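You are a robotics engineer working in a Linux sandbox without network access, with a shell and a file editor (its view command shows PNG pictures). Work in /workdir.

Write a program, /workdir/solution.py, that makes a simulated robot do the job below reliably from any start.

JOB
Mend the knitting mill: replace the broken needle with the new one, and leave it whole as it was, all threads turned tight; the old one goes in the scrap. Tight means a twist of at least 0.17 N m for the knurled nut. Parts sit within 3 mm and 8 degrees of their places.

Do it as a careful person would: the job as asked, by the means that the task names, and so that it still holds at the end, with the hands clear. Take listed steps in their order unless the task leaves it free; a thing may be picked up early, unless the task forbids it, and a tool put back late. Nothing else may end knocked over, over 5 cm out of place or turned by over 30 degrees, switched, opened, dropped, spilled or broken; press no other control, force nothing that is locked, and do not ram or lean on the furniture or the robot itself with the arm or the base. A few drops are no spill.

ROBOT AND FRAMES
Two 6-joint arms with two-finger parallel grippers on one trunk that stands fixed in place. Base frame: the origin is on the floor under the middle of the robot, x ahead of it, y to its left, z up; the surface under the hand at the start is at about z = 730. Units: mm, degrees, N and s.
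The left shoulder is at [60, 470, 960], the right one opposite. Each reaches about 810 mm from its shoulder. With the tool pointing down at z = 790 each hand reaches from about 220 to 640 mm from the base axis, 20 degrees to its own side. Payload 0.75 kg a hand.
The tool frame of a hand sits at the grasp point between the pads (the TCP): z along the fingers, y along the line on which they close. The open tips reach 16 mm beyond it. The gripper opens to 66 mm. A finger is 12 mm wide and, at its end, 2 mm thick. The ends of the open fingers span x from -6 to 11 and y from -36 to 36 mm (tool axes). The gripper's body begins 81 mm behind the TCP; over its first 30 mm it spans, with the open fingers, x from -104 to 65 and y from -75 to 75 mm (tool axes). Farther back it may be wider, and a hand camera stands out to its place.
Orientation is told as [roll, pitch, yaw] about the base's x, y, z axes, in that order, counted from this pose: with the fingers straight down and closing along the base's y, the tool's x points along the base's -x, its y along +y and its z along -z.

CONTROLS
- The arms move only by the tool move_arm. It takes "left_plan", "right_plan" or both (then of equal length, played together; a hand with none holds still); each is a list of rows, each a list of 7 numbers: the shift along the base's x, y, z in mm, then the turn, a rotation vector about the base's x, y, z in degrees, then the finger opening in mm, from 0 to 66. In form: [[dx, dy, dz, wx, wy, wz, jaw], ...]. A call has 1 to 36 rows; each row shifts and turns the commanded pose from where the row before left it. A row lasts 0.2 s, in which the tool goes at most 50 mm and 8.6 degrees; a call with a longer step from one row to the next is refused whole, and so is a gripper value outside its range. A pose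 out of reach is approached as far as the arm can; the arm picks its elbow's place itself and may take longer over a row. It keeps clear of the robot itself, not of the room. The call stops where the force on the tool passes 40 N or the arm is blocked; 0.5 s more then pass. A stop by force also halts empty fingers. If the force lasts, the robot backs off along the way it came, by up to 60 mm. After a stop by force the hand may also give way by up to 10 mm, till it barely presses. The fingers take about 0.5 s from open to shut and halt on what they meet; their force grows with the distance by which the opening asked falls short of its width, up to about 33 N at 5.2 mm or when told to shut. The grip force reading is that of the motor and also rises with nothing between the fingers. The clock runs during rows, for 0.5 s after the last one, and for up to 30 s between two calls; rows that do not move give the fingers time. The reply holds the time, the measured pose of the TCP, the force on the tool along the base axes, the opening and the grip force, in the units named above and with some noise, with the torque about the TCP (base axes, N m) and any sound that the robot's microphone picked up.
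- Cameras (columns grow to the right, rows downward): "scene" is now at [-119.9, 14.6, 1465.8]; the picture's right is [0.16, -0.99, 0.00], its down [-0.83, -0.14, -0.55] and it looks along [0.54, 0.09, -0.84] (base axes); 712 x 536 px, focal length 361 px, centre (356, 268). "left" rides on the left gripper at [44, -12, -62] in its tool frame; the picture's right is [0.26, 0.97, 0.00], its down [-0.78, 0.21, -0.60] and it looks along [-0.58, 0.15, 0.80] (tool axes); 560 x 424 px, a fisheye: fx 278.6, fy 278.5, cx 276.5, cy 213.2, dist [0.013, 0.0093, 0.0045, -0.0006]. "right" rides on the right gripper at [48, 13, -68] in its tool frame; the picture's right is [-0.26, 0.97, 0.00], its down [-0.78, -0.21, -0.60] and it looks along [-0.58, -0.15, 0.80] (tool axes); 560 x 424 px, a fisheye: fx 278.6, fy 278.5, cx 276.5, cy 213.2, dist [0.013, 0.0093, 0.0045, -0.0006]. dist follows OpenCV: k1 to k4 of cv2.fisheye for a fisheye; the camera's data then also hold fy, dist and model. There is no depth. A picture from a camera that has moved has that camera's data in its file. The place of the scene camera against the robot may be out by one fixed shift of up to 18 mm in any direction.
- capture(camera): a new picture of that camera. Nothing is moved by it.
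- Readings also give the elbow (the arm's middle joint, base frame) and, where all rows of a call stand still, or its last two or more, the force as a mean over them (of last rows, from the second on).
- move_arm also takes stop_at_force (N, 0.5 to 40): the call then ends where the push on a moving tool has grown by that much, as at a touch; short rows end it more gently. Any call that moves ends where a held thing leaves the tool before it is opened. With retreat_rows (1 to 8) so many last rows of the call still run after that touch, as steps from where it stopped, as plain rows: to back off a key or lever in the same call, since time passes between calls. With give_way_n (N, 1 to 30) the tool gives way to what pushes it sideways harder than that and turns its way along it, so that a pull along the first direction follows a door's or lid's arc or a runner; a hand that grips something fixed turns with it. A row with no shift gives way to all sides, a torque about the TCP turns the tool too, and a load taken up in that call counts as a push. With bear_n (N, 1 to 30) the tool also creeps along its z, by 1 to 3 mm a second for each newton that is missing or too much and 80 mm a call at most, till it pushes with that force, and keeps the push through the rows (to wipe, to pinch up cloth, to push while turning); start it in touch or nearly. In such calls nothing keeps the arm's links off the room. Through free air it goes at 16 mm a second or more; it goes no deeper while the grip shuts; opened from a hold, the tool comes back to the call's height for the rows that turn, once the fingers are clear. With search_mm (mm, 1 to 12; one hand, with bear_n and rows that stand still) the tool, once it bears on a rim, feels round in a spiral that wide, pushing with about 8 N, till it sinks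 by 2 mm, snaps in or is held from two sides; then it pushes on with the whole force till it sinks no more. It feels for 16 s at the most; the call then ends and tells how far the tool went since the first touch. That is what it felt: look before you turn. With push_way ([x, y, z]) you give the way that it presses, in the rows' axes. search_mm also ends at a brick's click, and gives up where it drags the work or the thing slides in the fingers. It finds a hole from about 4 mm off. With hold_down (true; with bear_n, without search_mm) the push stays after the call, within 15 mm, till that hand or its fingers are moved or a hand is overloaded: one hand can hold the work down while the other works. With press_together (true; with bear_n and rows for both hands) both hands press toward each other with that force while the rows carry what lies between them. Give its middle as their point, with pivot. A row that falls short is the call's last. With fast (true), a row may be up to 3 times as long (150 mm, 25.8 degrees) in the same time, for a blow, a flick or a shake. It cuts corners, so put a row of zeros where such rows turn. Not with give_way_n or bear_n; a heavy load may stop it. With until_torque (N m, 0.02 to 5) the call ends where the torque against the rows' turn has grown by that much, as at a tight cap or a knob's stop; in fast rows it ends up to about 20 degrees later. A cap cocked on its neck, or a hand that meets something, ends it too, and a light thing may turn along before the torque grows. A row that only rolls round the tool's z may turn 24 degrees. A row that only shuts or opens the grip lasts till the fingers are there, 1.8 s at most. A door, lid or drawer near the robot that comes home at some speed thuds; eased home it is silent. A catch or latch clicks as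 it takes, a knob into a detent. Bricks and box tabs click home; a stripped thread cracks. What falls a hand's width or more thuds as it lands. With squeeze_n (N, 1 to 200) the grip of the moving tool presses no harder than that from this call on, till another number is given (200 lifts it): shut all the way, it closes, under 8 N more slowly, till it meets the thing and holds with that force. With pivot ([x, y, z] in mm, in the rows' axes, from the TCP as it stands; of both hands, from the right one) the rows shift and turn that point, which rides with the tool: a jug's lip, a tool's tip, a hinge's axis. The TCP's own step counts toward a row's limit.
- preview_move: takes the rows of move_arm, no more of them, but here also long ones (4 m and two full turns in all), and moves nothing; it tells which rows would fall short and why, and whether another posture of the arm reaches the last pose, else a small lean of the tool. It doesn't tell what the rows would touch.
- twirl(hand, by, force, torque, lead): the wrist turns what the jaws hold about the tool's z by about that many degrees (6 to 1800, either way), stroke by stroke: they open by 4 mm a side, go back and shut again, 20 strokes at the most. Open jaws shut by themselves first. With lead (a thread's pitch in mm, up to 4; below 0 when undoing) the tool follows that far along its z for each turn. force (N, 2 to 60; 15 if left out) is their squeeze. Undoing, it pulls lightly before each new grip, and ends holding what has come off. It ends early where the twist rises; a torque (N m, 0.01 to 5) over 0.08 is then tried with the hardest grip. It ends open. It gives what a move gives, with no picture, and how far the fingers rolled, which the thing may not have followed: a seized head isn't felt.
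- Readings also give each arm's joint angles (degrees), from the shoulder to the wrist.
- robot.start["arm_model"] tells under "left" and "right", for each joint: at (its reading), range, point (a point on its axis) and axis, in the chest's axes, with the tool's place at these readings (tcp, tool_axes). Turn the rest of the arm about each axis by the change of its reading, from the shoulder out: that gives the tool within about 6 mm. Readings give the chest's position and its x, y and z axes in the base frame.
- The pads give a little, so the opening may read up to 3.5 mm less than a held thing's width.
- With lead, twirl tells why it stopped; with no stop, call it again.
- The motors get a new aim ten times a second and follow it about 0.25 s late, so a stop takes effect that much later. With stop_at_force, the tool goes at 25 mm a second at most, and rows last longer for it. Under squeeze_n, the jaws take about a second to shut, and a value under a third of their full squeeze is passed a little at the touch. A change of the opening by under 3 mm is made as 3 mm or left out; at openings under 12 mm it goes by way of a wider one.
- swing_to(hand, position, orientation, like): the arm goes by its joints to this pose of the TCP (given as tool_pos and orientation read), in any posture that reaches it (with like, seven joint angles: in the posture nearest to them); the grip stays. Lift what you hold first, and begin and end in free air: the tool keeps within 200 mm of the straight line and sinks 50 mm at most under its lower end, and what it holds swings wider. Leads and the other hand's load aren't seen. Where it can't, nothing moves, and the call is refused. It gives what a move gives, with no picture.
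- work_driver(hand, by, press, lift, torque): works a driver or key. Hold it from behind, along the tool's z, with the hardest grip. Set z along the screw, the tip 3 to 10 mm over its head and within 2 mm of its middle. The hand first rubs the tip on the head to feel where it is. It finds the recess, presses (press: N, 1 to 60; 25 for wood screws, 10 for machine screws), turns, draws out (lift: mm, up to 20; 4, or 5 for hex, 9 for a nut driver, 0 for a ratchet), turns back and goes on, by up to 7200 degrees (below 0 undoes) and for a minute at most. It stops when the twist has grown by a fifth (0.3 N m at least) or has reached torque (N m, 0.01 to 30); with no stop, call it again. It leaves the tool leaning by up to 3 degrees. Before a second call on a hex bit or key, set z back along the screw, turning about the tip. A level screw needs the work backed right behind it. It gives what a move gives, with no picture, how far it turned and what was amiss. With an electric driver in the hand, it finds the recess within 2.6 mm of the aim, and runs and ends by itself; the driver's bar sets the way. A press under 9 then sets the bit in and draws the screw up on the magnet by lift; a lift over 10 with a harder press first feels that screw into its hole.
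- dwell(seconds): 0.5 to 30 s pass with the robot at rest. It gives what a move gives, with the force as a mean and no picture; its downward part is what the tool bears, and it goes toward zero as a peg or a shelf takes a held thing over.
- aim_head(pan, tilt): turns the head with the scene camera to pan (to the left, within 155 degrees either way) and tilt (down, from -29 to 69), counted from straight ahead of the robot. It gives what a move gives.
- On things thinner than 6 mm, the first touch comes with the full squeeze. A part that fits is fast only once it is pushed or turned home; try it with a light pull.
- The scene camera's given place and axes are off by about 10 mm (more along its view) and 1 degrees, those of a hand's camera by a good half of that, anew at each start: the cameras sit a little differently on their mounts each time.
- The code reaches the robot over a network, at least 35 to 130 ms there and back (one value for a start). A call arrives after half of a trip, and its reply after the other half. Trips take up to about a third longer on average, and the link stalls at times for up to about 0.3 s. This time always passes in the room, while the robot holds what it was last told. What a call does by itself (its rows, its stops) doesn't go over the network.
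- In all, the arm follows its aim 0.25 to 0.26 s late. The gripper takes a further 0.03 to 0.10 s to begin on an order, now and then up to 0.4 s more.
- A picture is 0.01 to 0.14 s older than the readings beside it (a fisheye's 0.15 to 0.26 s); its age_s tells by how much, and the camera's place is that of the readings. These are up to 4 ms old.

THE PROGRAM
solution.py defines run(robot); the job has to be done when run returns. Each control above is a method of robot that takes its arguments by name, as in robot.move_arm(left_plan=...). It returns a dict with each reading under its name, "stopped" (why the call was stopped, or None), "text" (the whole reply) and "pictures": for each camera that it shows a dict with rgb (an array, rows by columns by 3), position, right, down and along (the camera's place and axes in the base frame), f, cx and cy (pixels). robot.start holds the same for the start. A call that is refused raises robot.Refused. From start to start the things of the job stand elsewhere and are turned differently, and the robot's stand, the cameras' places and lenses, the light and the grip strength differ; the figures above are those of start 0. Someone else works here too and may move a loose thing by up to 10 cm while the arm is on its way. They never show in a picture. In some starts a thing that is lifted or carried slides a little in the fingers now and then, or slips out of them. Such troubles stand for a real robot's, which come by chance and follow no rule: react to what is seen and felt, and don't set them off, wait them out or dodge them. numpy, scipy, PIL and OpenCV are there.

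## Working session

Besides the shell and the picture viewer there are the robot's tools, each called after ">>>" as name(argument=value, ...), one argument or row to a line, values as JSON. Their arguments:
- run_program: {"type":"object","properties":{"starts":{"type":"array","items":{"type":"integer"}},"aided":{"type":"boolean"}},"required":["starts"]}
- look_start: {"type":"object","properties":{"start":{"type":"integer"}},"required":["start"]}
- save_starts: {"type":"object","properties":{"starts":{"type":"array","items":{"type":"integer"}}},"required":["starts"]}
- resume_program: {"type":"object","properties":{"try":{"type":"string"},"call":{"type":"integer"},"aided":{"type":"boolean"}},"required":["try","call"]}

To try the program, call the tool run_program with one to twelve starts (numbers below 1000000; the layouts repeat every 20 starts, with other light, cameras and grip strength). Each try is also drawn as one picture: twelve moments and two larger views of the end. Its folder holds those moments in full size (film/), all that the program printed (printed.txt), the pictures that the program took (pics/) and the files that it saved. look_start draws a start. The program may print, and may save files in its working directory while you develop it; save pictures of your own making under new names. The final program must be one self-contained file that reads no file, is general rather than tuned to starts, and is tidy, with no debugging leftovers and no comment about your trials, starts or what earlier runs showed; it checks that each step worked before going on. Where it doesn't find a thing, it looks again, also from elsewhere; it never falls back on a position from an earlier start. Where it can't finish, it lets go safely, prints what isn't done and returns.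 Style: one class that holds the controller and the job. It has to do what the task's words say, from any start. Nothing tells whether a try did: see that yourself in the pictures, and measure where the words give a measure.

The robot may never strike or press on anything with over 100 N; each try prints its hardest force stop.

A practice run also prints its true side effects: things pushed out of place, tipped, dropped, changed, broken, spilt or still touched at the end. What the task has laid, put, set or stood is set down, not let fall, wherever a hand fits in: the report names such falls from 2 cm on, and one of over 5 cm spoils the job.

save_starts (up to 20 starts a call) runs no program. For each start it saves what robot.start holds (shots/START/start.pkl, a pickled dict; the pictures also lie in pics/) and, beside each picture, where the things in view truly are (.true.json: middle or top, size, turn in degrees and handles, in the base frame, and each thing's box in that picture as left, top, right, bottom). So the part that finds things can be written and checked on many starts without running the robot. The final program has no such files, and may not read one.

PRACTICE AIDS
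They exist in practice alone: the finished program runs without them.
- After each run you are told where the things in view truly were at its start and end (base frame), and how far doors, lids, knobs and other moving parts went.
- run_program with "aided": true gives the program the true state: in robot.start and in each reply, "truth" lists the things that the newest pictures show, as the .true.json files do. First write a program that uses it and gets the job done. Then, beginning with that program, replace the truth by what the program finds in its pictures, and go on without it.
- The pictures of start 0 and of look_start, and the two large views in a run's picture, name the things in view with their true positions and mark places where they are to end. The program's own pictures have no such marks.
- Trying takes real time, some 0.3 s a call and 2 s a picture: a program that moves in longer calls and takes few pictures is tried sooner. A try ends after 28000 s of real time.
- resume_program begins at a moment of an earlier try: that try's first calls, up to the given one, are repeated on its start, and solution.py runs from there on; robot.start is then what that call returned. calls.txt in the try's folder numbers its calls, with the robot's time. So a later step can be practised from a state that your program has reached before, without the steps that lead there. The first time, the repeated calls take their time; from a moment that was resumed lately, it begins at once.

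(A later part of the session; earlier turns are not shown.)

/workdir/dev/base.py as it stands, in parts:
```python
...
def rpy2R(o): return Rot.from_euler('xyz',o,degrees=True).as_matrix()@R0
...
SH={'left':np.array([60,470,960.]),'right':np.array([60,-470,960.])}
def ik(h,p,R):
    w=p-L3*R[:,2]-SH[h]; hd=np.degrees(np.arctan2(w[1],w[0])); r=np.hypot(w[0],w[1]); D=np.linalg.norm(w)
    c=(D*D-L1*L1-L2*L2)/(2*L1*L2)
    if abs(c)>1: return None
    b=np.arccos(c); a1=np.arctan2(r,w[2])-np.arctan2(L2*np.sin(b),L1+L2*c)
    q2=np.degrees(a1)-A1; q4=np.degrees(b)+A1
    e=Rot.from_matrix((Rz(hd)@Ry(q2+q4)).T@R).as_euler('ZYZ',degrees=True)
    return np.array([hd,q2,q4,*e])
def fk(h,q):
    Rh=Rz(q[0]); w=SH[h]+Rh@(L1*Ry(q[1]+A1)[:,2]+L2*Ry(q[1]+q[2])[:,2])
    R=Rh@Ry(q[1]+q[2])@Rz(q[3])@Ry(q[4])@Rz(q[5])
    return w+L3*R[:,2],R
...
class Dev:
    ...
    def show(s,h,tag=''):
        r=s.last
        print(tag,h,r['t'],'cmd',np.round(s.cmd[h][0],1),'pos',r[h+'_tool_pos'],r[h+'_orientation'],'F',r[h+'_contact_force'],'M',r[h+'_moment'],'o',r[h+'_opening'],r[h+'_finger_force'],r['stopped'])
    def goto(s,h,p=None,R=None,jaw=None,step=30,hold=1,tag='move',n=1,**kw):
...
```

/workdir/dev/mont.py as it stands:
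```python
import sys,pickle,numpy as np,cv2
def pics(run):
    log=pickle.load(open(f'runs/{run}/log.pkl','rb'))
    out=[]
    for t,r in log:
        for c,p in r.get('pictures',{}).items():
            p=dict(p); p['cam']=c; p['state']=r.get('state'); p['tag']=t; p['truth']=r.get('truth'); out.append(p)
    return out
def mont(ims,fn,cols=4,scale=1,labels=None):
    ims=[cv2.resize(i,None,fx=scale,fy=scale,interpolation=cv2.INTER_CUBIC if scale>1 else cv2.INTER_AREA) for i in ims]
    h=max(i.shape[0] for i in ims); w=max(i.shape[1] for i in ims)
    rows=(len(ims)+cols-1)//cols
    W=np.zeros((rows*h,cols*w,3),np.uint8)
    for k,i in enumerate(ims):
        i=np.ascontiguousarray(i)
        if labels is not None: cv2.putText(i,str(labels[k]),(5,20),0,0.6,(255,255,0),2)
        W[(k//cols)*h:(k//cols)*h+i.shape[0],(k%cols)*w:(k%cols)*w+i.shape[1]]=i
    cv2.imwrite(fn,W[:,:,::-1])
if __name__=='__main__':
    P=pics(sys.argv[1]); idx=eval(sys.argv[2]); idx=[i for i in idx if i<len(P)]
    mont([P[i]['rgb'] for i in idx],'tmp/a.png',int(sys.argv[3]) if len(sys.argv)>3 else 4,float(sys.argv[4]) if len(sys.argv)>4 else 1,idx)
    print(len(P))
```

```bash
cd /workdir; cat > dev/ident.py <<'EOF'
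import sys; sys.path.insert(0,'dev')
from base import *
np.set_printoptions(precision=2,suppress=True,linewidth=200)
log=pickle.load(open('runs/004_start0/log.pkl','rb'))
def jac(h,q):
    p,R=fk(h,q); J=np.zeros((6,6))
    for i in range(6):
        d=np.zeros(6); d[i]=1e-3; p2,R2=fk(h,q+d)
        J[:3,i]=(p2-p)/1000/np.radians(1e-3); J[3:,i]=Rot.from_matrix(R2@R.T).as_rotvec()/np.radians(1e-3)
    return J
rows=[]
h='left'
for t,r in log:
    if t in('id','dwell'):
        qc=ik(h,*r['cmd'][h][:2]); q=ik(h,np.array(r[h+'_tool_pos']),rpy2R(r[h+'_orientation']))
        tau=jac(h,q).T@np.r_[r[h+'_contact_force'],r[h+'_moment']]
        rows.append((t,r['t'],qc,q,tau,np.array(r[h+'_joint angles'])[[0,1,3,4,5,6]]*[-1,1,1,-1,1,-1]))
for k in range(1,44):
    t,T,qc,q,tau,qj=rows[k]
    print(t[0],T,'dqc',qc-rows[k-1][2],'dq',q-rows[k-1][3],'err',qc-q,'tau',tau)
E=np.array([r[2]-r[3] for r in rows]); T=np.array([r[4] for r in rows])
for j in range(6):
    A=np.c_[T[:,j],np.ones(len(T))]; c=np.linalg.lstsq(A,E[:,j],rcond=None)[0]; print(j,c,'kp',-57.3/c[0],(A@c-E[:,j]).std(),E[:,j].std())
print(np.array([r[3]-r[5] for r in rows]).mean(0))
EOF
python3 dev/ident.py
```

```text
d 101.6 dqc [0. 0. 0. 0. 0. 0.] dq [-0.14  0.01 -0.27  0.17  0.16 -0.18] err [-0.18 -1.26 -0.47  0.16  0.24 -0.06] tau [-0.03  2.12 -0.08 -0.08 -1.19  0.04]
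d 103.2 dqc [0. 0. 0. 0. 0. 0.] dq [0. 0. 0. 0. 0. 0.] err [-0.18 -1.26 -0.47  0.16  0.24 -0.06] tau [ 0.16  2.32  0.04 -0.09 -1.21 -0.05]
d 105.9 dqc [0. 0. 0. 0. 0. 0.] dq [0. 0. 0. 0. 0. 0.] err [-0.18 -1.26 -0.47  0.16  0.24 -0.06] tau [ 0.48  2.38  0.16  0.08 -1.11 -0.04]
i 106.7 dqc [ 0.4  -0.25  0.64 -0.05 -0.81  0.37] dq [ 0.05 -0.41  0.33  0.09 -0.55 -0.08] err [ 0.17 -1.11 -0.16  0.02 -0.02  0.39] tau [-0.41 -0.27 -4.71 -0.25 -3.11 -0.06]
i 107.6 dqc [-1.25 -1.08  2.87  0.1  -2.49 -1.09] dq [-0.79 -1.14  2.68 -0.   -2.34 -0.33] err [-0.29 -1.05  0.03  0.13 -0.18 -0.37] tau [ 0.15  0.08 -4.49  0.03 -3.11 -0.  ]
i 108.4 dqc [ 0.01 -0.02  0.04  0.13  0.06 -0.06] dq [-0.05 -0.13  0.28  0.09 -0.2  -0.08] err [-0.23 -0.94 -0.2   0.17  0.08 -0.35] tau [-0.34 -0.2  -4.79 -0.19 -3.16 -0.04]
i 109.2 dqc [ 0.21  0.    0.27 -0.03 -0.58  0.13] dq [-0.    0.03 -0.02 -0.02 -0.23  0.  ] err [-0.02 -0.97  0.09  0.16 -0.27 -0.22] tau [-0.41 -0.31 -4.28 -0.2  -2.7  -0.02]
i 110.1 dqc [-0.54  0.1   0.01  0.1   0.38 -0.85] dq [-0.31 -0.05  0.25  0.17  0.08 -0.86] err [-0.26 -0.83 -0.15  0.09  0.03 -0.2 ] tau [-0.21  1.1  -1.42 -0.17 -1.83  0.02]
i 110.9 dqc [-0.14 -0.   -0.08  0.2   0.16 -0.34] dq [-0.07  0.02 -0.01  0.05  0.08 -0.08] err [-0.33 -0.85 -0.22  0.24  0.11 -0.45] tau [ 0.16  0.17 -4.21  0.07 -3.13  0.03]
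i 111.8 dqc [ 0.56  0.09 -0.24 -0.44  0.29  0.1 ] dq [-0.02 -0.03  0.05  0.09 -0.06 -0.25] err [ 0.26 -0.73 -0.51 -0.3   0.46 -0.11] tau [-0.3   0.67 -3.41 -0.2  -3.02 -0.02]
d 112.9 dqc [0. 0. 0. 0. 0. 0.] dq [ 0.07 -0.01  0.01  0.   -0.   -0.04] err [ 0.19 -0.72 -0.52 -0.3   0.47 -0.07] tau [-0.57  0.41 -3.52 -0.33 -2.98  0.  ]
d 114.7 dqc [0. 0. 0. 0. 0. 0.] dq [0. 0. 0. 0. 0. 0.] err [ 0.19 -0.72 -0.52 -0.3   0.47 -0.07] tau [-0.22  0.91 -3.27 -0.22 -3.05 -0.07]
d 117.3 dqc [0. 0. 0. 0. 0. 0.] dq [0. 0. 0. 0. 0. 0.] err [ 0.19 -0.72 -0.52 -0.3   0.47 -0.07] tau [-0.38  0.51 -3.46 -0.21 -2.97  0.  ]
i 118.1 dqc [ 1.58 -0.64  0.7  -0.56 -0.89  1.18] dq [ 1.64 -0.4   0.17 -0.68 -0.11  0.75] err [ 0.12 -0.97  0.   -0.18 -0.32  0.36] tau [-0.09 -0.25 -4.76  0.05 -3.12  0.01]
i 119.0 dqc [-0.13 -0.13  0.15  0.15 -0.02 -0.1 ] dq [ 0.08 -0.07  0.04 -0.14 -0.01  0.12] err [-0.09 -1.03  0.11  0.11 -0.32  0.13] tau [-0.17  0.13 -4.43  0.04 -3.04 -0.  ]
i 120.0 dqc [-0.9   2.17 -8.7  -2.83  7.89  2.92] dq [-0.82  0.03 -7.77 -2.22  7.16  2.76] err [-0.17  1.1  -0.83 -0.5   0.41  0.28] tau [-0.17  1.11  4.48  0.05  2.61 -0.  ]
i 120.8 dqc [ 1.74 -1.36  2.16 -1.06 -2.2   1.45] dq [ 1.49  0.25  1.19 -1.42 -1.45  1.45] err [ 0.08 -0.51  0.15 -0.13 -0.34  0.28] tau [-0.14 -0.68 -3.86 -0.11 -2.37 -0.02]
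i 121.7 dqc [ 0.05 -0.01 -0.19 -0.02  0.05 -0.05] dq [ 0.12 -0.04  0.21 -0.   -0.17  0.03] err [ 0.01 -0.48 -0.26 -0.15 -0.11  0.2 ] tau [-0.01  1.47  0.82  0.17 -0.22  0.  ]
i 122.5 dqc [ 0.29 -0.72  1.01 -0.04 -0.48  0.64] dq [ 0.2   0.07 -0.01 -0.03  0.09  0.21] err [ 0.09 -1.27  0.76 -0.16 -0.67  0.64] tau [ 0.04 -0.69 -4.74 -0.13 -3.03 -0.02]
i 123.3 dqc [-0.93 -0.77  1.23  1.19 -0.02 -2.48] dq [-0.69 -0.66  1.57  1.18 -0.52 -1.77] err [-0.15 -1.39  0.42 -0.15 -0.17 -0.07] tau [ 0.42 -0.47 -4.99  0.06 -3.25  0.01]
d 124.5 dqc [0. 0. 0. 0. 0. 0.] dq [-0.04 -0.14  0.29  0.   -0.15 -0.14] err [-0.1  -1.24  0.13 -0.15 -0.03  0.07] tau [ 0.52 -0.44 -4.82  0.06 -3.13 -0.01]
d 126.1 dqc [0. 0. 0. 0. 0. 0.] dq [0. 0. 0. 0. 0. 0.] err [-0.1  -1.24  0.13 -0.15 -0.03  0.07] tau [ 0.38 -0.05 -4.83  0.05 -3.31  0.04]
d 128.7 dqc [0. 0. 0. 0. 0. 0.] dq [0. 0. 0. 0. 0. 0.] err [-0.1  -1.24  0.13 -0.15 -0.03  0.07] tau [ 0.56 -0.18 -4.81  0.11 -3.26  0.04]
i 129.6 dqc [ 0.08 -0.19  0.34 -0.06 -0.19 -0.01] dq [ 0.   -0.03  0.09 -0.   -0.06  0.  ] err [-0.03 -1.4   0.37 -0.22 -0.16  0.05] tau [ 0.15 -0.48 -4.96 -0.11 -3.21 -0.02]
i 130.4 dqc [ 0.11  0.1   0.33 -0.36 -0.71 -0.09] dq [-0.03 -0.01  0.33 -0.02 -0.55 -0.31] err [ 0.11 -1.29  0.38 -0.56 -0.32  0.27] tau [ 0.19 -0.61 -4.93  0.09 -3.12  0.03]
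i 131.4 dqc [-0.35 -0.12  0.04 -0.05 -1.12 -0.8 ] dq [-0.12  0.02  0.16 -0.36 -1.14 -0.43] err [-0.12 -1.43  0.26 -0.25 -0.3  -0.1 ] tau [ 0.52  0.14 -4.48  0.3  -3.14  0.04]
i 132.2 dqc [-0.14 -0.16  0.3   0.02 -0.14 -0.16] dq [-0.11 -0.05  0.12  0.   -0.07 -0.11] err [-0.14 -1.53  0.45 -0.24 -0.37 -0.15] tau [ 0.35  0.24 -4.78  0.18 -3.44  0.07]
i 133.0 dqc [ 0.07  0.46 -1.18 -0.07  1.03 -0.3 ] dq [-0.02 -0.02  0.03  0.02 -0.02 -0.42] err [-0.05 -1.05 -0.76 -0.32  0.68 -0.03] tau [ 0.14  2.17  0.03  0.11 -1.24  0.02]
i 133.9 dqc [ 2.53 -1.12  2.03 -0.2  -1.34  7.04] dq [ 2.19 -0.6   0.57 -0.42  0.    6.48] err [ 0.3  -1.57  0.7  -0.11 -0.66  0.54] tau [ 0.04 -0.29 -4.78  0.02 -3.18  0.  ]
i 134.9 dqc [-0.09 -0.2   0.36  0.03 -0.31 -0.11] dq [ 0.17 -0.33  0.58 -0.2  -0.47  0.33] err [ 0.04 -1.43  0.48  0.13 -0.5   0.1 ] tau [ 0.35  0.14 -4.3   0.05 -2.96 -0.03]
d 136.1 dqc [0. 0. 0. 0. 0. 0.] dq [-0.05 -0.2   0.32  0.18 -0.38 -0.07] err [ 0.09 -1.23  0.16 -0.05 -0.11  0.17] tau [-0.07 -0.33 -4.88 -0.22 -3.21 -0.03]
d 137.7 dqc [0. 0. 0. 0. 0. 0.] dq [0. 0. 0. 0. 0. 0.] err [ 0.09 -1.23  0.16 -0.05 -0.11  0.17] tau [ 0.34 -0.05 -4.77 -0.02 -3.25  0.  ]
d 140.3 dqc [0. 0. 0. 0. 0. 0.] dq [0. 0. 0. 0. 0. 0.] err [ 0.09 -1.23  0.16 -0.05 -0.11  0.17] tau [ 0.53  0.01 -4.77  0.02 -3.28 -0.02]
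i 141.1 dqc [ 0.32  0.02 -0.04 -0.16  0.52 -0.01] dq [ 0.06 -0.15  0.24 -0.01  0.05 -0.14] err [ 0.35 -1.06 -0.13 -0.2   0.36  0.29] tau [ 0.38 -0.41 -4.98  0.1  -3.56  0.02]
i 142.1 dqc [-0.89 -1.53  2.46  0.01 -0.54 -1.18] dq [-0.34 -1.58  2.1  -0.07  0.15 -0.73] err [-0.2  -1.    0.24 -0.11 -0.33 -0.16] tau [ 0.24 -0.25 -4.96  0.17 -3.51  0.09]
i 142.9 dqc [-0.03  0.06  0.14  0.07 -0.26 -0.14] dq [-0.04 -0.08  0.15  0.   -0.07 -0.04] err [-0.19 -0.87  0.22 -0.05 -0.51 -0.26] tau [ 0.37 -0.4  -4.61  0.14 -2.95  0.03]
i 143.7 dqc [ 0.01 -0.09  0.43 -0.12 -0.45  0.5 ] dq [ 0.03  0.04  0.14 -0.06 -0.26 -0.04] err [-0.22 -0.99  0.51 -0.1  -0.7   0.28] tau [ 0.12 -0.23 -4.07  0.04 -2.59  0.03]
i 144.6 dqc [ 0.72 -0.03  1.65 -1.62 -2.88  1.49] dq [ 0.37 -0.01  2.05 -1.31 -3.34  1.44] err [ 0.13 -1.01  0.12 -0.41 -0.24  0.34] tau [-0.15 -0.25 -4.59 -0.17 -2.92 -0.01]
i 145.4 dqc [-0.04 -0.06 -0.13 -0.01  0.2   0.1 ] dq [-0.01  0.02  0.01  0.01 -0.04 -0.11] err [ 0.11 -1.09 -0.02 -0.43  0.    0.55] tau [-0.05  0.66 -2.45 -0.01 -2.07  0.01]
i 146.4 dqc [ 0.56  0.09 -0.51 -0.25  0.62  0.47] dq [ 0.65 -0.06 -0.19 -0.52  0.66  0.74] err [ 0.02 -0.94 -0.34 -0.16 -0.04  0.28] tau [-0.39  1.75  0.02 -0.08 -0.81 -0.02]
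d 147.6 dqc [0. 0. 0. 0. 0. 0.] dq [ 0.09  0.04 -0.06 -0.08  0.09  0.1 ] err [-0.07 -0.98 -0.28 -0.07 -0.13  0.17] tau [ 0.05  1.22 -1.29  0.08 -1.25  0.  ]
d 149.2 dqc [0. 0. 0. 0. 0. 0.] dq [0. 0. 0. 0. 0. 0.] err [-0.07 -0.98 -0.28 -0.07 -0.13  0.17] tau [-0.14  1.45 -1.3  -0.04 -1.36 -0.  ]
d 151.8 dqc [0. 0. 0. 0. 0. 0.] dq [0. 0. 0. 0. 0. 0.] err [-0.07 -0.98 -0.28 -0.07 -0.13  0.17] tau [-0.36  1.05 -1.82 -0.17 -1.55  0.01]
0 [-0.31  0.01] kp 184.58449614242045 0.162563092403308 0.19170341920169395
1 [-0.09 -0.56] kp 641.2629648010937 0.7130662706074563 0.721519127819275
2 [-0.13 -0.57] kp 427.95965998777143 0.27224497847832624 0.47120291639451856
3 [ 0.08 -0.06] kp -730.9253200990188 0.210816756445167 0.2111563929869393
4 [0.07 0.12] kp -880.7751739610078 0.313812480076409 0.33265908757383755
5 [-2.61  0.14] kp 21.968757382045286 0.2367587263269928 0.25432364789939055
[-0.01 -0.09  0.13  0.04 -0.06 -0.07]
```

```bash
cd /workdir; cat > dev/plot.py <<'EOF'
import numpy as np,cv2
def plot(panels,fn,w=600,h=260,cols=3):
    rows=(len(panels)+cols-1)//cols; W=np.full((rows*h,cols*w,3),255,np.uint8)
    C=[(200,0,0),(0,0,220),(0,150,0),(0,140,220),(150,0,150),(0,0,0)]
    for k,(title,series) in enumerate(panels):
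        X=np.concatenate([np.asarray(s[0],float) for s in series]); Y=np.concatenate([np.asarray(s[1],float) for s in series])
        x0,x1,y0,y1=X.min(),X.max()+1e-9,Y.min(),Y.max()+1e-9; ox,oy=(k%cols)*w,(k//cols)*h
        f=lambda x,y:(int(ox+50+(x-x0)/(x1-x0)*(w-60)),int(oy+h-22-(y-y0)/(y1-y0)*(h-45)))
        for y in np.linspace(y0,y1,5): cv2.line(W,f(x0,y),f(x1,y),(225,225,225)); cv2.putText(W,f'{y:.2f}',(ox,f(x0,y)[1]+4),0,0.38,(0,0,0))
        for x in np.linspace(x0,x1,5): cv2.putText(W,f'{x:.1f}',(f(x,y0)[0]-25,oy+h-6),0,0.38,(0,0,0))
        if y0<0<y1: cv2.line(W,f(x0,0),f(x1,0),(120,120,120))
        cv2.putText(W,title,(ox+60,oy+14),0,0.5,(0,0,0))
        for i,s in enumerate(series):
            pts=[f(x,y) for x,y in zip(s[0],s[1])]
            for p in pts: cv2.circle(W,p,2,C[i%6],-1)
            if len(s)>2: cv2.polylines(W,[np.array(pts)],False,C[i%6])
    cv2.imwrite(fn,W)
EOF
cat > dev/ident.py <<'EOF'
import sys; sys.path.insert(0,'dev')
from base import *
from plot import plot
log=pickle.load(open('runs/004_start0/log.pkl','rb'))
pan=[]
D={}
for h in('left','right'):
    rows=[]
    for t,r in log:
        if 't' in r:
            qc=ik(h,*r['cmd'][h][:2]); q=ik(h,np.array(r[h+'_tool_pos']),rpy2R(r[h+'_orientation']))
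            if not rows or np.abs(qc-rows[-1][0]).max()>1e-6: rows.append((qc,q,t=='id',r[h+'_tool_pos']))
            else: rows[-1]=(qc,q,rows[-1][2],r[h+'_tool_pos'])
    D[h]=rows
for j in range(6):
    S=[]
    for h in D:
        qc=np.array([r[0] for r in D[h]]); q=np.array([r[1] for r in D[h]]); dq=np.diff(q,axis=0)[:,j]
        S.append((np.clip(dq,-4,4)+np.random.randn(len(dq))*0.1*(abs(dq)>4),(qc-q)[1:,j]))
    pan.append((f'err vs dq joint {j}',S))
for j in (1,2,4):
    S=[]
    for h in D:
        qc=np.array([r[0] for r in D[h]]); q=np.array([r[1] for r in D[h]]); dq=np.diff(q,axis=0)[:,j]
        rr=np.array([np.hypot(*(np.array(r[3])-SH[h])[:2]) for r in D[h]])[1:]
        for sg in (1,-1): m=dq*sg>1; S.append((rr[m],(qc-q)[1:,j][m]))
    pan.append((f'err vs reach joint {j}',S))
plot(pan,'tmp/a.png')
EOF
python3 dev/ident.py; python3 dev/mont.py 004_start0 "[0,2,4,6,8,11,13,22,34,40,45,50,52,54,55,57]" 4 0.8; mv tmp/a.png tmp/b.png; python3 dev/ident.py
```

```text
59
```

View /workdir/tmp/a.png

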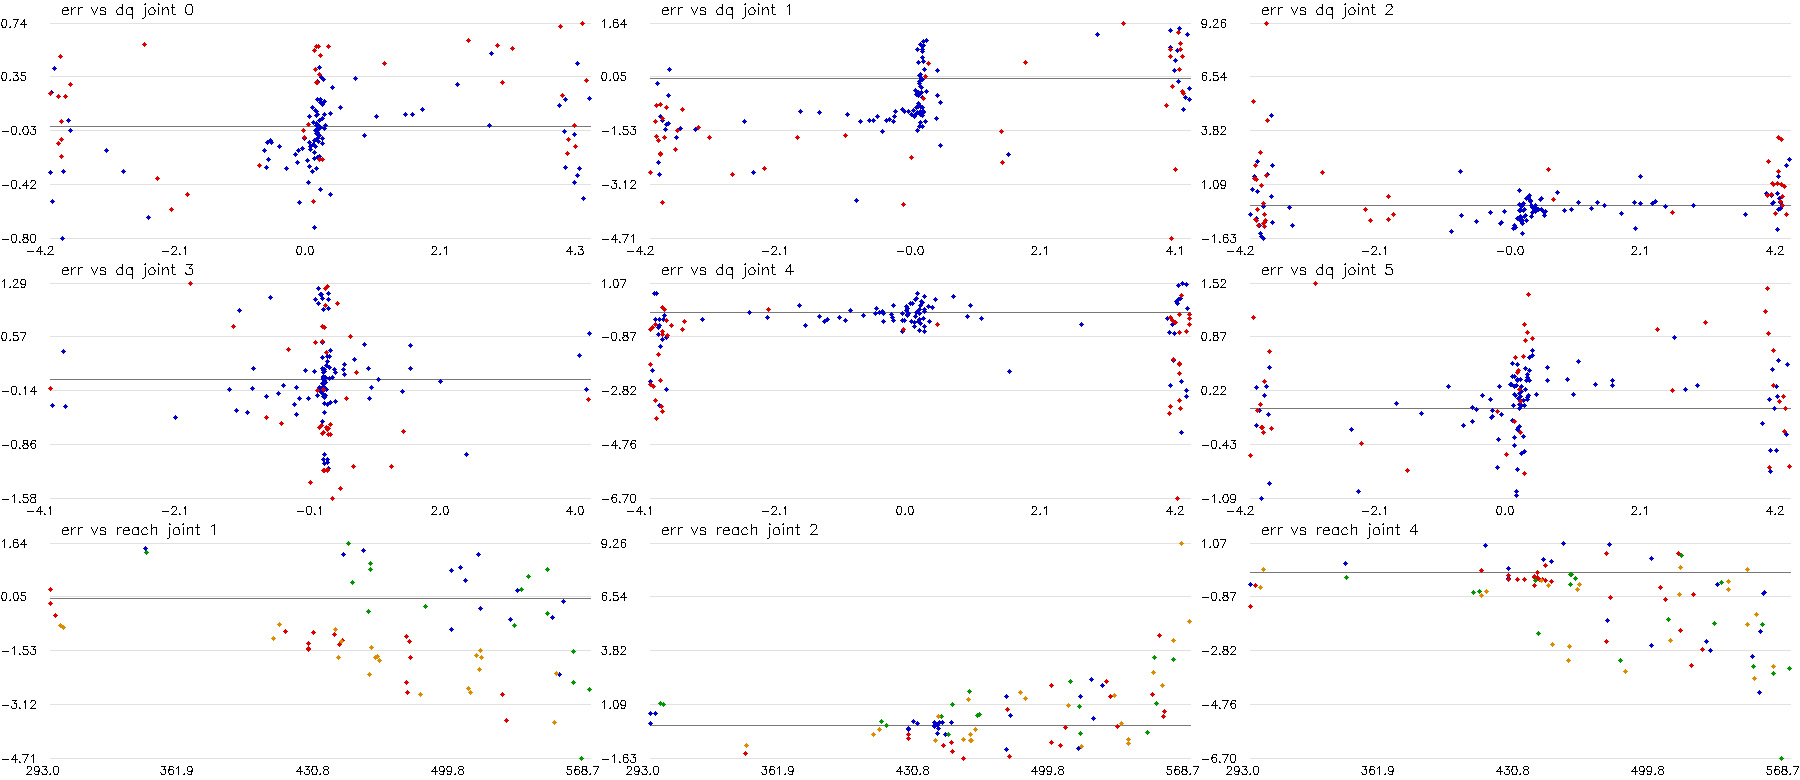

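View /workdir/tmp/b.png

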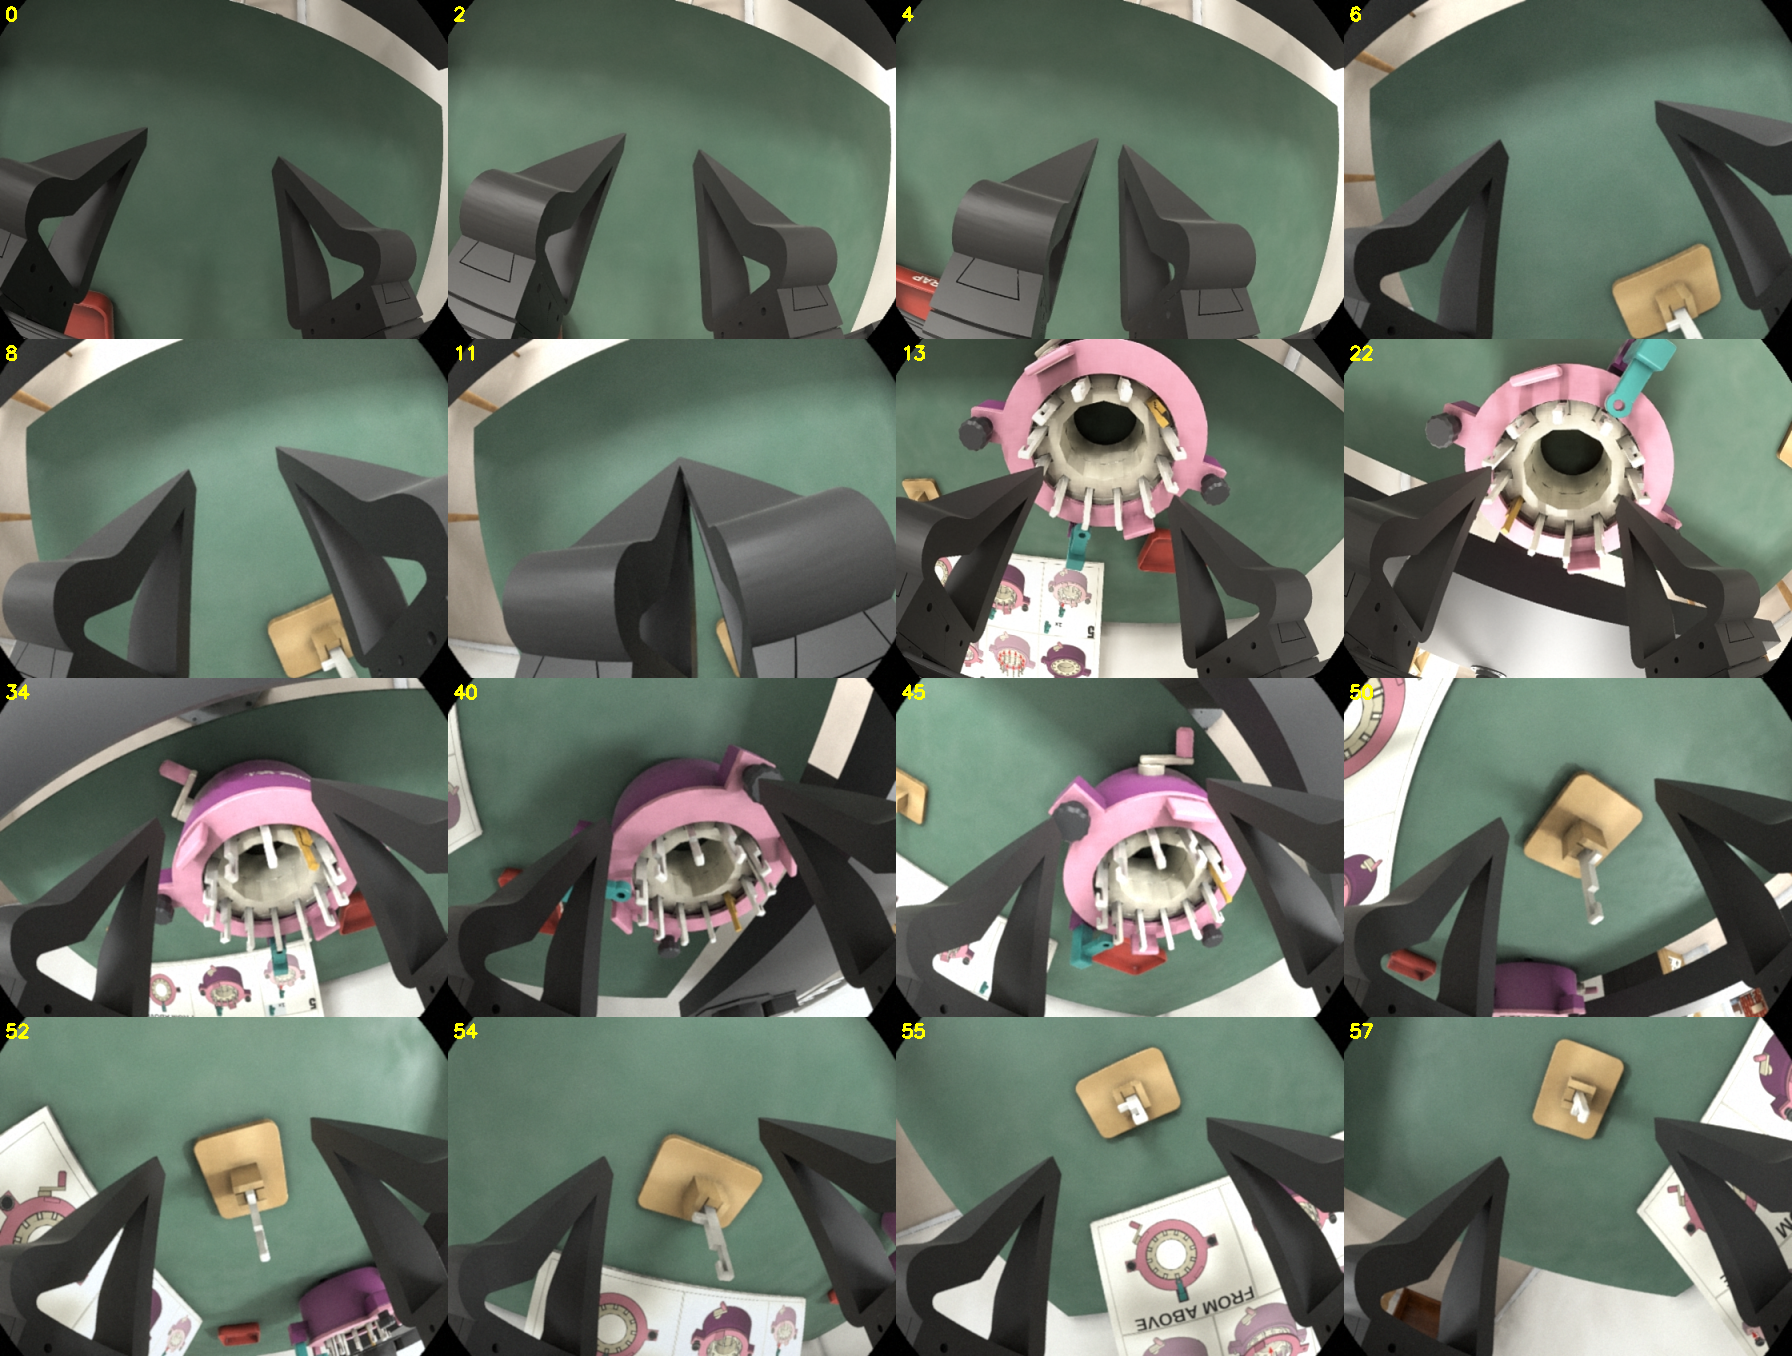

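```bash
cd /workdir; cat > dev/vis.py <<'EOF'
import numpy as np, cv2
from types import SimpleNamespace as NS
from scipy.spatial import ConvexHull
from scipy.spatial.transform import Rotation as Rot
from scipy import ndimage

TABLE,PINK,PURPLE,TEAL,CREAM,WHITE,ORANGE,BLACK,WOOD,RED,STEEL,FINGER=range(12)
PALETTE=np.array([(75,104,86),(190,125,150),(90,35,85),(45,125,125),(160,155,135),(205,202,195),(190,135,45),(55,55,57),(190,150,90),(130,45,40),(150,150,150),(58,57,57)],float)

def turn(axis,deg):
    v=np.eye(3)['xyz'.index(axis)] if isinstance(axis,str) else np.asarray(axis,float)
    return Rot.from_rotvec(v*deg,degrees=True).as_matrix()
def pose(p=(0,0,0),R=None):
    T=np.eye(4); T[:3,3]=p
    if R is not None: T[:3,:3]=R
    return T
def flat(x,y,z,yaw): return pose((x,y,z),turn('z',yaw))
def inv(T): return pose(-T[:3,:3].T@T[:3,3],T[:3,:3].T)
def put(T,P): return np.asarray(P,float)@T[:3,:3].T+T[:3,3]
def twist(d): return pose(d[:3],Rot.from_rotvec(d[3:],degrees=True).as_matrix())
def untwist(T): return np.r_[T[:3,3],Rot.from_matrix(T[:3,:3]).as_rotvec(degrees=True)]
def unit(v): return v/np.maximum(np.linalg.norm(v,axis=-1,keepdims=True),1e-9)

def project(cam,P):
    if 'dist' in cam:
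        r=np.maximum(np.hypot(P[...,0],P[...,1]),1e-9); a=np.arctan2(r,P[...,2])
        s=a*np.polyval([*cam['dist'][::-1],1],a*a)/r
    else: s=1/np.maximum(P[...,2],1e-6)
    return np.stack([cam['f']*P[...,0]*s+cam['cx'],cam.get('fy',cam['f'])*P[...,1]*s+cam['cy']],-1)
def rays(cam,uv):
    x=(uv[...,0]-cam['cx'])/cam['f']; y=(uv[...,1]-cam['cy'])/cam.get('fy',cam['f'])
    if 'dist' not in cam: return unit(np.stack([x,y,np.ones_like(x)],-1))
    r=np.maximum(np.hypot(x,y),1e-9); a=r
    for _ in range(5): a=r/np.polyval([*cam['dist'][::-1],1],a*a)
    return np.stack([x/r*np.sin(a),y/r*np.sin(a),np.cos(a)],-1)
def campose(cam):
    U,_,V=np.linalg.svd(np.c_[cam['right'],cam['down'],cam['along']])
    return pose(cam['position'],U@V)

def hull(colour,corners,edges=True):
    V=np.asarray(corners,float); H=ConvexHull(V)
    planes=H.equations[np.unique(H.equations.round(5),axis=0,return_index=True)[1]]
    on=np.abs(V@planes[:,:3].T+planes[:,3])<1e-3
    E=[(i,j) for i in range(len(V)) for j in range(i) if (on[i]&on[j]).sum()>=2] if edges is True else (edges or [])
    c=(V.min(0)+V.max(0))/2
    return NS(colour=colour,planes=planes,V=V,E=E,centre=c,radius=np.linalg.norm(V-c,axis=1).max())
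def prism(colour,outline,z0,z1,T=np.eye(4),edges=True):
    return hull(colour,put(T,[(x,y,z) for z in(z0,z1) for x,y in outline]),edges)
def box(colour,x0,x1,y0,y1,z0,z1,T=np.eye(4),edges=True):
    return prism(colour,[(x0,y0),(x1,y0),(x1,y1),(x0,y1)],z0,z1,T,edges)
def tube(colour,x,y,r0,r1,z0,z1,edges=True):
    return NS(colour=colour,planes=None,r0=r0,r1=r1,z0=z0,z1=z1,E=edges,centre=np.array([x,y,(z0+z1)/2]),radius=np.hypot(r1,(z1-z0)/2))

def hit(s,o,D):
    """Distance and normal where rays from o meet a solid."""
    with np.errstate(all='ignore'):
        if s.planes is not None:
            den=D@s.planes[:,:3].T; t=-(s.planes[:,:3]@o+s.planes[:,3])/den
            tin=np.where(den<0,t,-np.inf); k=tin.argmax(1); tin=tin.max(1)
            return np.where((tin<np.where(den>0,t,np.inf).min(1))&(tin>0),tin,np.inf),s.planes[k,:3]
        q=o-s.centre*[1,1,0]; a=D[:,0]**2+D[:,1]**2; b=D[:,:2]@q[:2]; c=q[:2]@q[:2]
        ts=np.stack([(-b-np.sqrt(b*b-a*(c-s.r1**2)))/a,(-b+np.sqrt(b*b-a*(c-s.r0**2)))/a,(s.z0-q[2])/D[:,2],(s.z1-q[2])/D[:,2]],1)
        P=q+ts[...,None]*D[:,None]; r=np.hypot(P[...,0],P[...,1])
        good=(ts>0)&(r>s.r0-1e-4)&(r<s.r1+1e-4)&(P[...,2]>s.z0-1e-4)&(P[...,2]<s.z1+1e-4)
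        ts=np.where(good,ts,np.inf); k=ts.argmin(1); i=np.arange(len(D))
        n=np.where((k<2)[:,None],P[i,k]*[1,1,0]/r[i,k,None],[0,0,1.])*np.array([1,-1,-1,1])[k,None]
        return ts[i,k],n
def cast(scene,D):
    """scene: list of (solids, pose in the camera frame)."""
    depth=np.full(len(D),np.inf); colour=np.full(len(D),TABLE); normal=np.zeros((len(D),3)); owner=np.full(len(D),-1)
    for g,(solids,T) in enumerate(scene):
        o=inv(T)[:3,3]; L=D@T[:3,:3]
        for s in solids:
            v=s.centre-o; m=v@v-s.radius**2
            i=np.flatnonzero(L@v>np.sqrt(m)) if m>0 else np.arange(len(D))
            if not len(i): continue
            t,n=hit(s,o,L[i]); near=t<depth[i]; i=i[near]
            depth[i]=t[near]; colour[i]=s.colour; normal[i]=n[near]@T[:3,:3].T; owner[i]=g
    return depth,colour,normal,owner
def edge_points(solids,eye,spacing,plan=None):
    """Points and tangents on the edges that may be seen from eye."""
    P=[];Tn=[];counts=[]
    it=iter(plan) if plan is not None else None
    def count(length,at):
        n=next(it) if it else max(1,int(length/(spacing*np.linalg.norm(at-eye))+0.5))
        counts.append(n); return (np.arange(n)[:,None]+0.5)/n
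    def line(a,b):
        k=count(np.linalg.norm(b-a),(a+b)/2); P.append(a+k*(b-a)); Tn.append(np.tile(unit(b-a),(len(k),1)))
    for s in solids:
        if not s.E: continue
        if s.planes is not None:
            for i,j in s.E: line(s.V[i],s.V[j])
            continue
        c=s.centre*[1,1,0]
        for r in (s.r0,s.r1):
            for z in (s.z0,s.z1) if r else ():
                a=2*np.pi*count(2*np.pi*r,s.centre)
                P.append(c+np.c_[r*np.cos(a),r*np.sin(a),0*a+z]); Tn.append(np.c_[-np.sin(a),np.cos(a),0*a])
        v=(eye-c)[:2]
        for sg in (-1,1):
            a=np.arctan2(v[1],v[0])+sg*np.arccos(min(1,s.r1/np.linalg.norm(v))); q=c+s.r1*np.array([np.cos(a),np.sin(a),0])
            line(q+[0,0,s.z0],q+[0,0,s.z1])
    return np.vstack(P),np.vstack(Tn),counts
def features(rgb):
    x=np.log(np.asarray(rgb,np.float32)+20)
    return np.stack([x.mean(-1),x[...,0]-x[...,1],x[...,2]-x[...,1]],-1)
def sample(img,uv):
    sh=uv.shape[:-1]; m=uv.reshape(len(uv),-1,2).astype(np.float32)
    return cv2.remap(img,m,None,cv2.INTER_LINEAR,borderMode=cv2.BORDER_REPLICATE).reshape(*sh,-1)
def render(cam,scene,step=1,scale=1):
    h,w=cam['rgb'].shape[:2]; u,v=np.meshgrid((np.arange(0,w*scale,step)+.5)/scale-.5,(np.arange(0,h*scale,step)+.5)/scale-.5)
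    D=rays(cam,np.stack([u,v],-1)).reshape(-1,3); d,c,n,o=cast(scene,D)
    sh=np.where(o>=0,0.55+0.45*np.abs(n@unit(np.array([.3,.5,.8]))),1)
    return (PALETTE[c]*sh[:,None]).reshape(*u.shape,3).astype(np.uint8)
def outline(cam,scene,g,spacing=4.,gap=1.3):
    """Visible edge samples of group g."""
    solids,T=scene[g]
    P,Tn,plan=edge_points(solids,inv(T)[:3,3],spacing/cam['f'])
    C=put(T,P); uv=project(cam,C); t=project(cam,put(T,P+0.2*Tn))-uv
    h,w=cam['rgb'].shape[:2]; dist=np.linalg.norm(C,axis=1)
    keep=(C[:,2]>5)&(uv>4).all(1)&(uv<[w-5,h-5]).all(1)&(np.linalg.norm(t,axis=1)*dist/cam['f']>0.05)
    if 'dist' in cam: keep&=np.hypot(uv[:,0]-w/2,uv[:,1]-h/2)<300
    idx=np.flatnonzero(keep); uv=uv[idx]; t=unit(t[idx]); n=np.c_[-t[:,1],t[:,0]]; dist=dist[idx]
    off=np.array([-gap,-0.08,0.08,gap])
    d,c,nn,o=cast(scene,rays(cam,uv[None]+off[:,None,None]*n[None]).reshape(-1,2+1))
    d=d.reshape(4,-1); c=c.reshape(4,-1); nn=nn.reshape(4,-1,3); o=o.reshape(4,-1)
    own=(np.abs(d[1:3]-dist)<0.6+0.004*dist)&(o[1:3]==g)
    with np.errstate(invalid='ignore'):
        seen=own.any(0)&(np.minimum(d[1],d[2])>dist-0.6-0.004*dist)&(c[0]==c[1])&(c[2]==c[3])
    crease=(c[1]==c[2])&((nn[1]*nn[2]).sum(1)<0.7)
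    use=seen&((c[1]!=c[2])|crease)
    return NS(idx=idx[use],P=P[idx[use]],uv=uv[use],n=n[use],a=c[1][use],b=c[2][use],plan=plan,own=own[:,use],na=nn[1][use],nb=nn[2][use])
def draw(cam,scene,groups,scale=2,crease=True):
    im=cv2.resize(cam['rgb'],None,fx=scale,fy=scale,interpolation=cv2.INTER_CUBIC)
    for g in groups:
        e=outline(cam,scene,g,3.,0.3)
        for p,a,b in zip(e.uv,e.a,e.b):
            if a==b and not crease: continue
            q=(p+.5)*scale-.5; cv2.circle(im,(int(q[0]*16),int(q[1]*16)),12,(0,255,255) if a!=b else (255,255,0),-1,cv2.LINE_AA,4)
    return im
EOF
cat > dev/model.py <<'EOF'
from vis import *
G=dict(rb=78,zb0=3,zr0=84,zr1=90,ri=60,ro=80,lugw=12,luge=106,lugz=62,taba=36,tabr0=70,tabr1=76,tabw=15,tabz=112,
 rc0=33,rc1=57,zc=76,n0=45.5,n1=51,n2=56,n3=61.5,nt=2.5,nsh=98,nh=110,nb0=76,nb1=82,nhk=56,nbr=118,
 g0=92.5,g1=106.5,gw=7,gz=126,gaz0=110,gaz1=116,gaw=7,ger=8,gex=65.5,sk0=89,sk1=110,skw=10.5,skz0=50,skz1=80,nutr=11.3,nutz=100,nutn=7,nutt=111)
def needle(g,T=np.eye(4),col=WHITE):
    g=NS(**g); t=g.nt
    S=[box(col,g.n0,g.n1,-t,t,g.nsh,122 if col==WHITE else g.nbr,T),box(col,g.n0,g.n2,-t,t,50,g.nsh,T),box(col,g.n2,g.n3,-t,t,g.nb0,g.nb1,T)]
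    if col==WHITE: S.append(box(col,g.n1,g.nhk,-t,t,g.nh,122,T))
    return S
def ring(g):
    g=NS(**g)
    S=[tube(PINK,0,0,g.ri,g.ro,g.zr0,g.zr1)]
    for a in(90,-90): S.append(box(PINK,75,g.luge,-g.lugw,g.lugw,g.zr0,g.zr1,flat(0,0,0,a)))
    for a in(0,180): S.append(box(PINK,g.tabr0,g.tabr1,-g.tabw,g.tabw,g.zr1,g.tabz,flat(0,0,0,g.taba+a)))
    return S
def body(g):
    g=NS(**g)
    S=[tube(PURPLE,0,0,62,g.rb,g.zb0,g.zr0),tube(CREAM,0,0,g.rc0,g.rc1,10,g.zc,False),box(PURPLE,g.sk0,g.sk1,-g.skw,g.skw,g.skz0,g.skz1)]
    for a in(90,-90): S.append(box(PURPLE,75,g.luge,-g.lugw,g.lugw,g.lugz,g.zr0,flat(0,0,0,a)))
    return S
def guide(g):
    g=NS(**g)
    return [box(TEAL,g.g0,g.g1,-g.gw,g.gw,64,g.gz),box(TEAL,g.gex,g.g0,-g.gaw,g.gaw,g.gaz0,g.gaz1),tube(TEAL,g.gex,0,3,g.ger,g.gaz0,g.gaz1)]
def nut(g,y=0):
    g=NS(**g)
    return [tube(BLACK,0,y,0,g.nutr,g.nutz,g.nutt),tube(BLACK,0,y,0,g.nutn,90,g.nutz)]
def mill(g,broken=5):
    S=body(g)+ring(g)+guide(g)+nut(g,94)+nut(g,-94)
    for k in range(12): S+=needle(g,flat(0,0,0,30*k),ORANGE if k==broken else WHITE)
    return S
EOF
cat > dev/t1.py <<'EOF'
import sys; sys.path.insert(0,'dev')
from mont import *; from model import *
import time
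P=pics('004_start0'); M=flat(315.4,18.6,730,-5)
ims=[]
for i in (13,22,34,45):
    cam=P[i]; sc=[(mill(G),inv(campose(cam))@M)]
    t=time.time(); ims.append(draw(cam,sc,[0],1.6)); print(time.time()-t)
mont(ims,'tmp/a.png',2)
EOF
python3 dev/t1.py
```

```text
0.1118917465209961
0.08367300033569336
0.06384730339050293
0.07289743423461914
```

View /workdir/tmp/a.png

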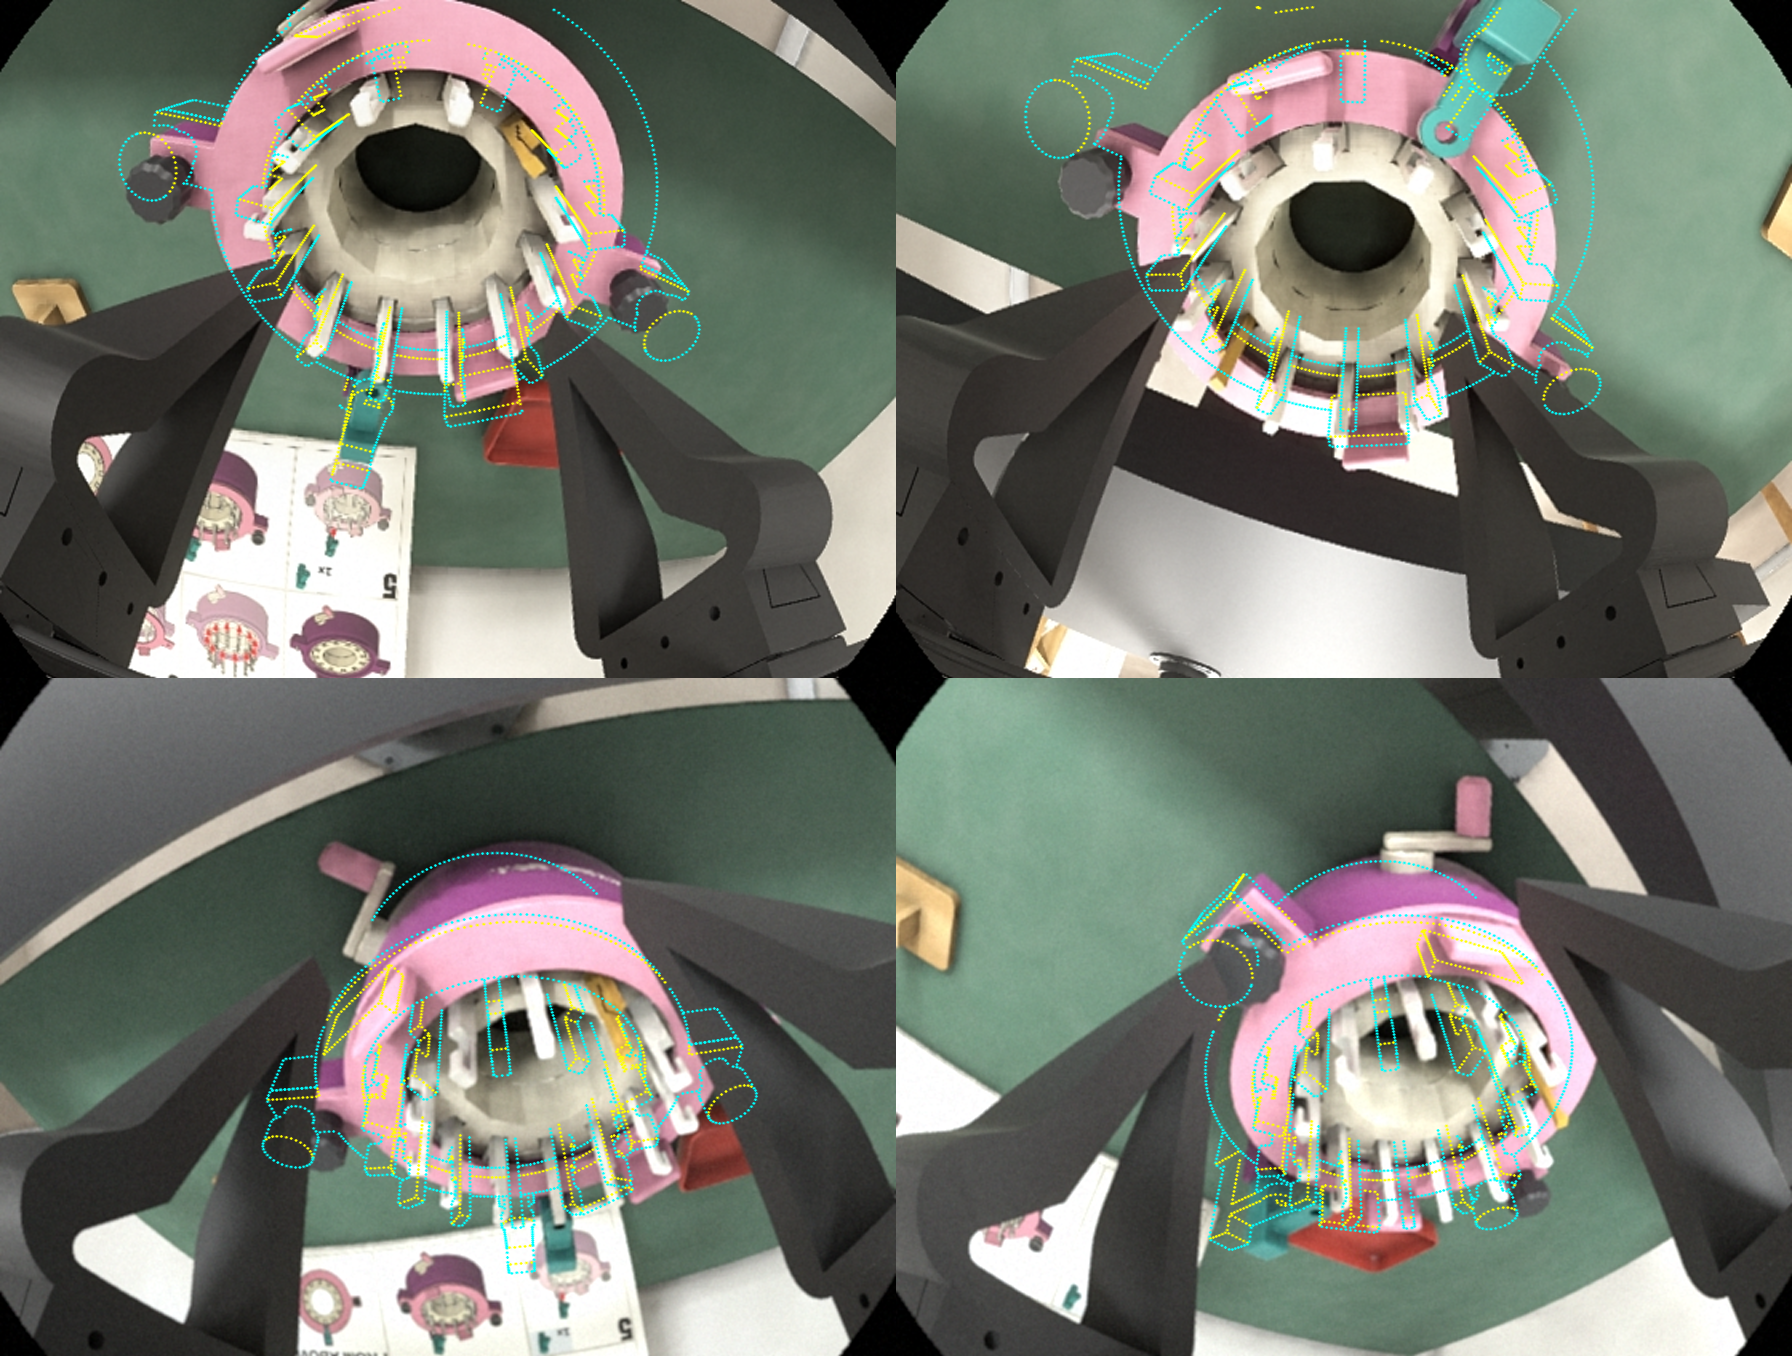

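```bash
cd /workdir; cat > dev/t2.py <<'EOF'
import sys; sys.path.insert(0,'dev')
from mont import *; from model import *; from base import rpy2R
P=pics('004_start0')
def mount(cam):
    s=cam['state']; h=cam['cam']
    return inv(pose(s[h+'_tool_pos'],rpy2R(s[h+'_orientation'])))@campose(cam)
ims=[]
for i in (0,3):
    cam=P[i]; X=mount(cam); o=cam['state'][cam['cam']+'_opening']; print(X.round(3),o)
    im=cv2.resize((255*(cam['rgb']/255.)**0.6).astype(np.uint8),None,fx=2.5,fy=2.5,interpolation=cv2.INTER_CUBIC)
    for sg in (1,-1):
        for x in range(-30,41,10):
            q=project(cam,put(inv(X),[(x,sg*o/2,z) for z in range(-70,21,2)])); cv2.polylines(im,[((q+.5)*2.5).astype(int)],False,(255,255,0) if x==0 else (255,80,80))
        for z in range(-70,21,10):
            q=project(cam,put(inv(X),[(x,sg*o/2,z) for x in range(-30,41,2)])); cv2.polylines(im,[((q+.5)*2.5).astype(int)],False,(255,255,0) if z==0 else (80,160,255))
    ims.append(im[300:])
mont(ims,'tmp/a.png',1)
EOF
python3 dev/t2.py
```

```text
[[  0.257  -0.775  -0.577  44.379]
 [  0.966   0.206   0.154 -11.454]
 [ -0.     -0.597   0.802 -62.275]
 [  0.      0.      0.      1.   ]] 65.9
[[ 2.5700e-01 -7.7600e-01 -5.7600e-01  4.4125e+01]
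 [ 9.6600e-01  2.0600e-01  1.5500e-01 -1.1659e+01]
 [-1.0000e-03 -5.9700e-01  8.0200e-01 -6.2337e+01]
 [ 0.0000e+00  0.0000e+00  0.0000e+00  1.0000e+00]] 24.1
```

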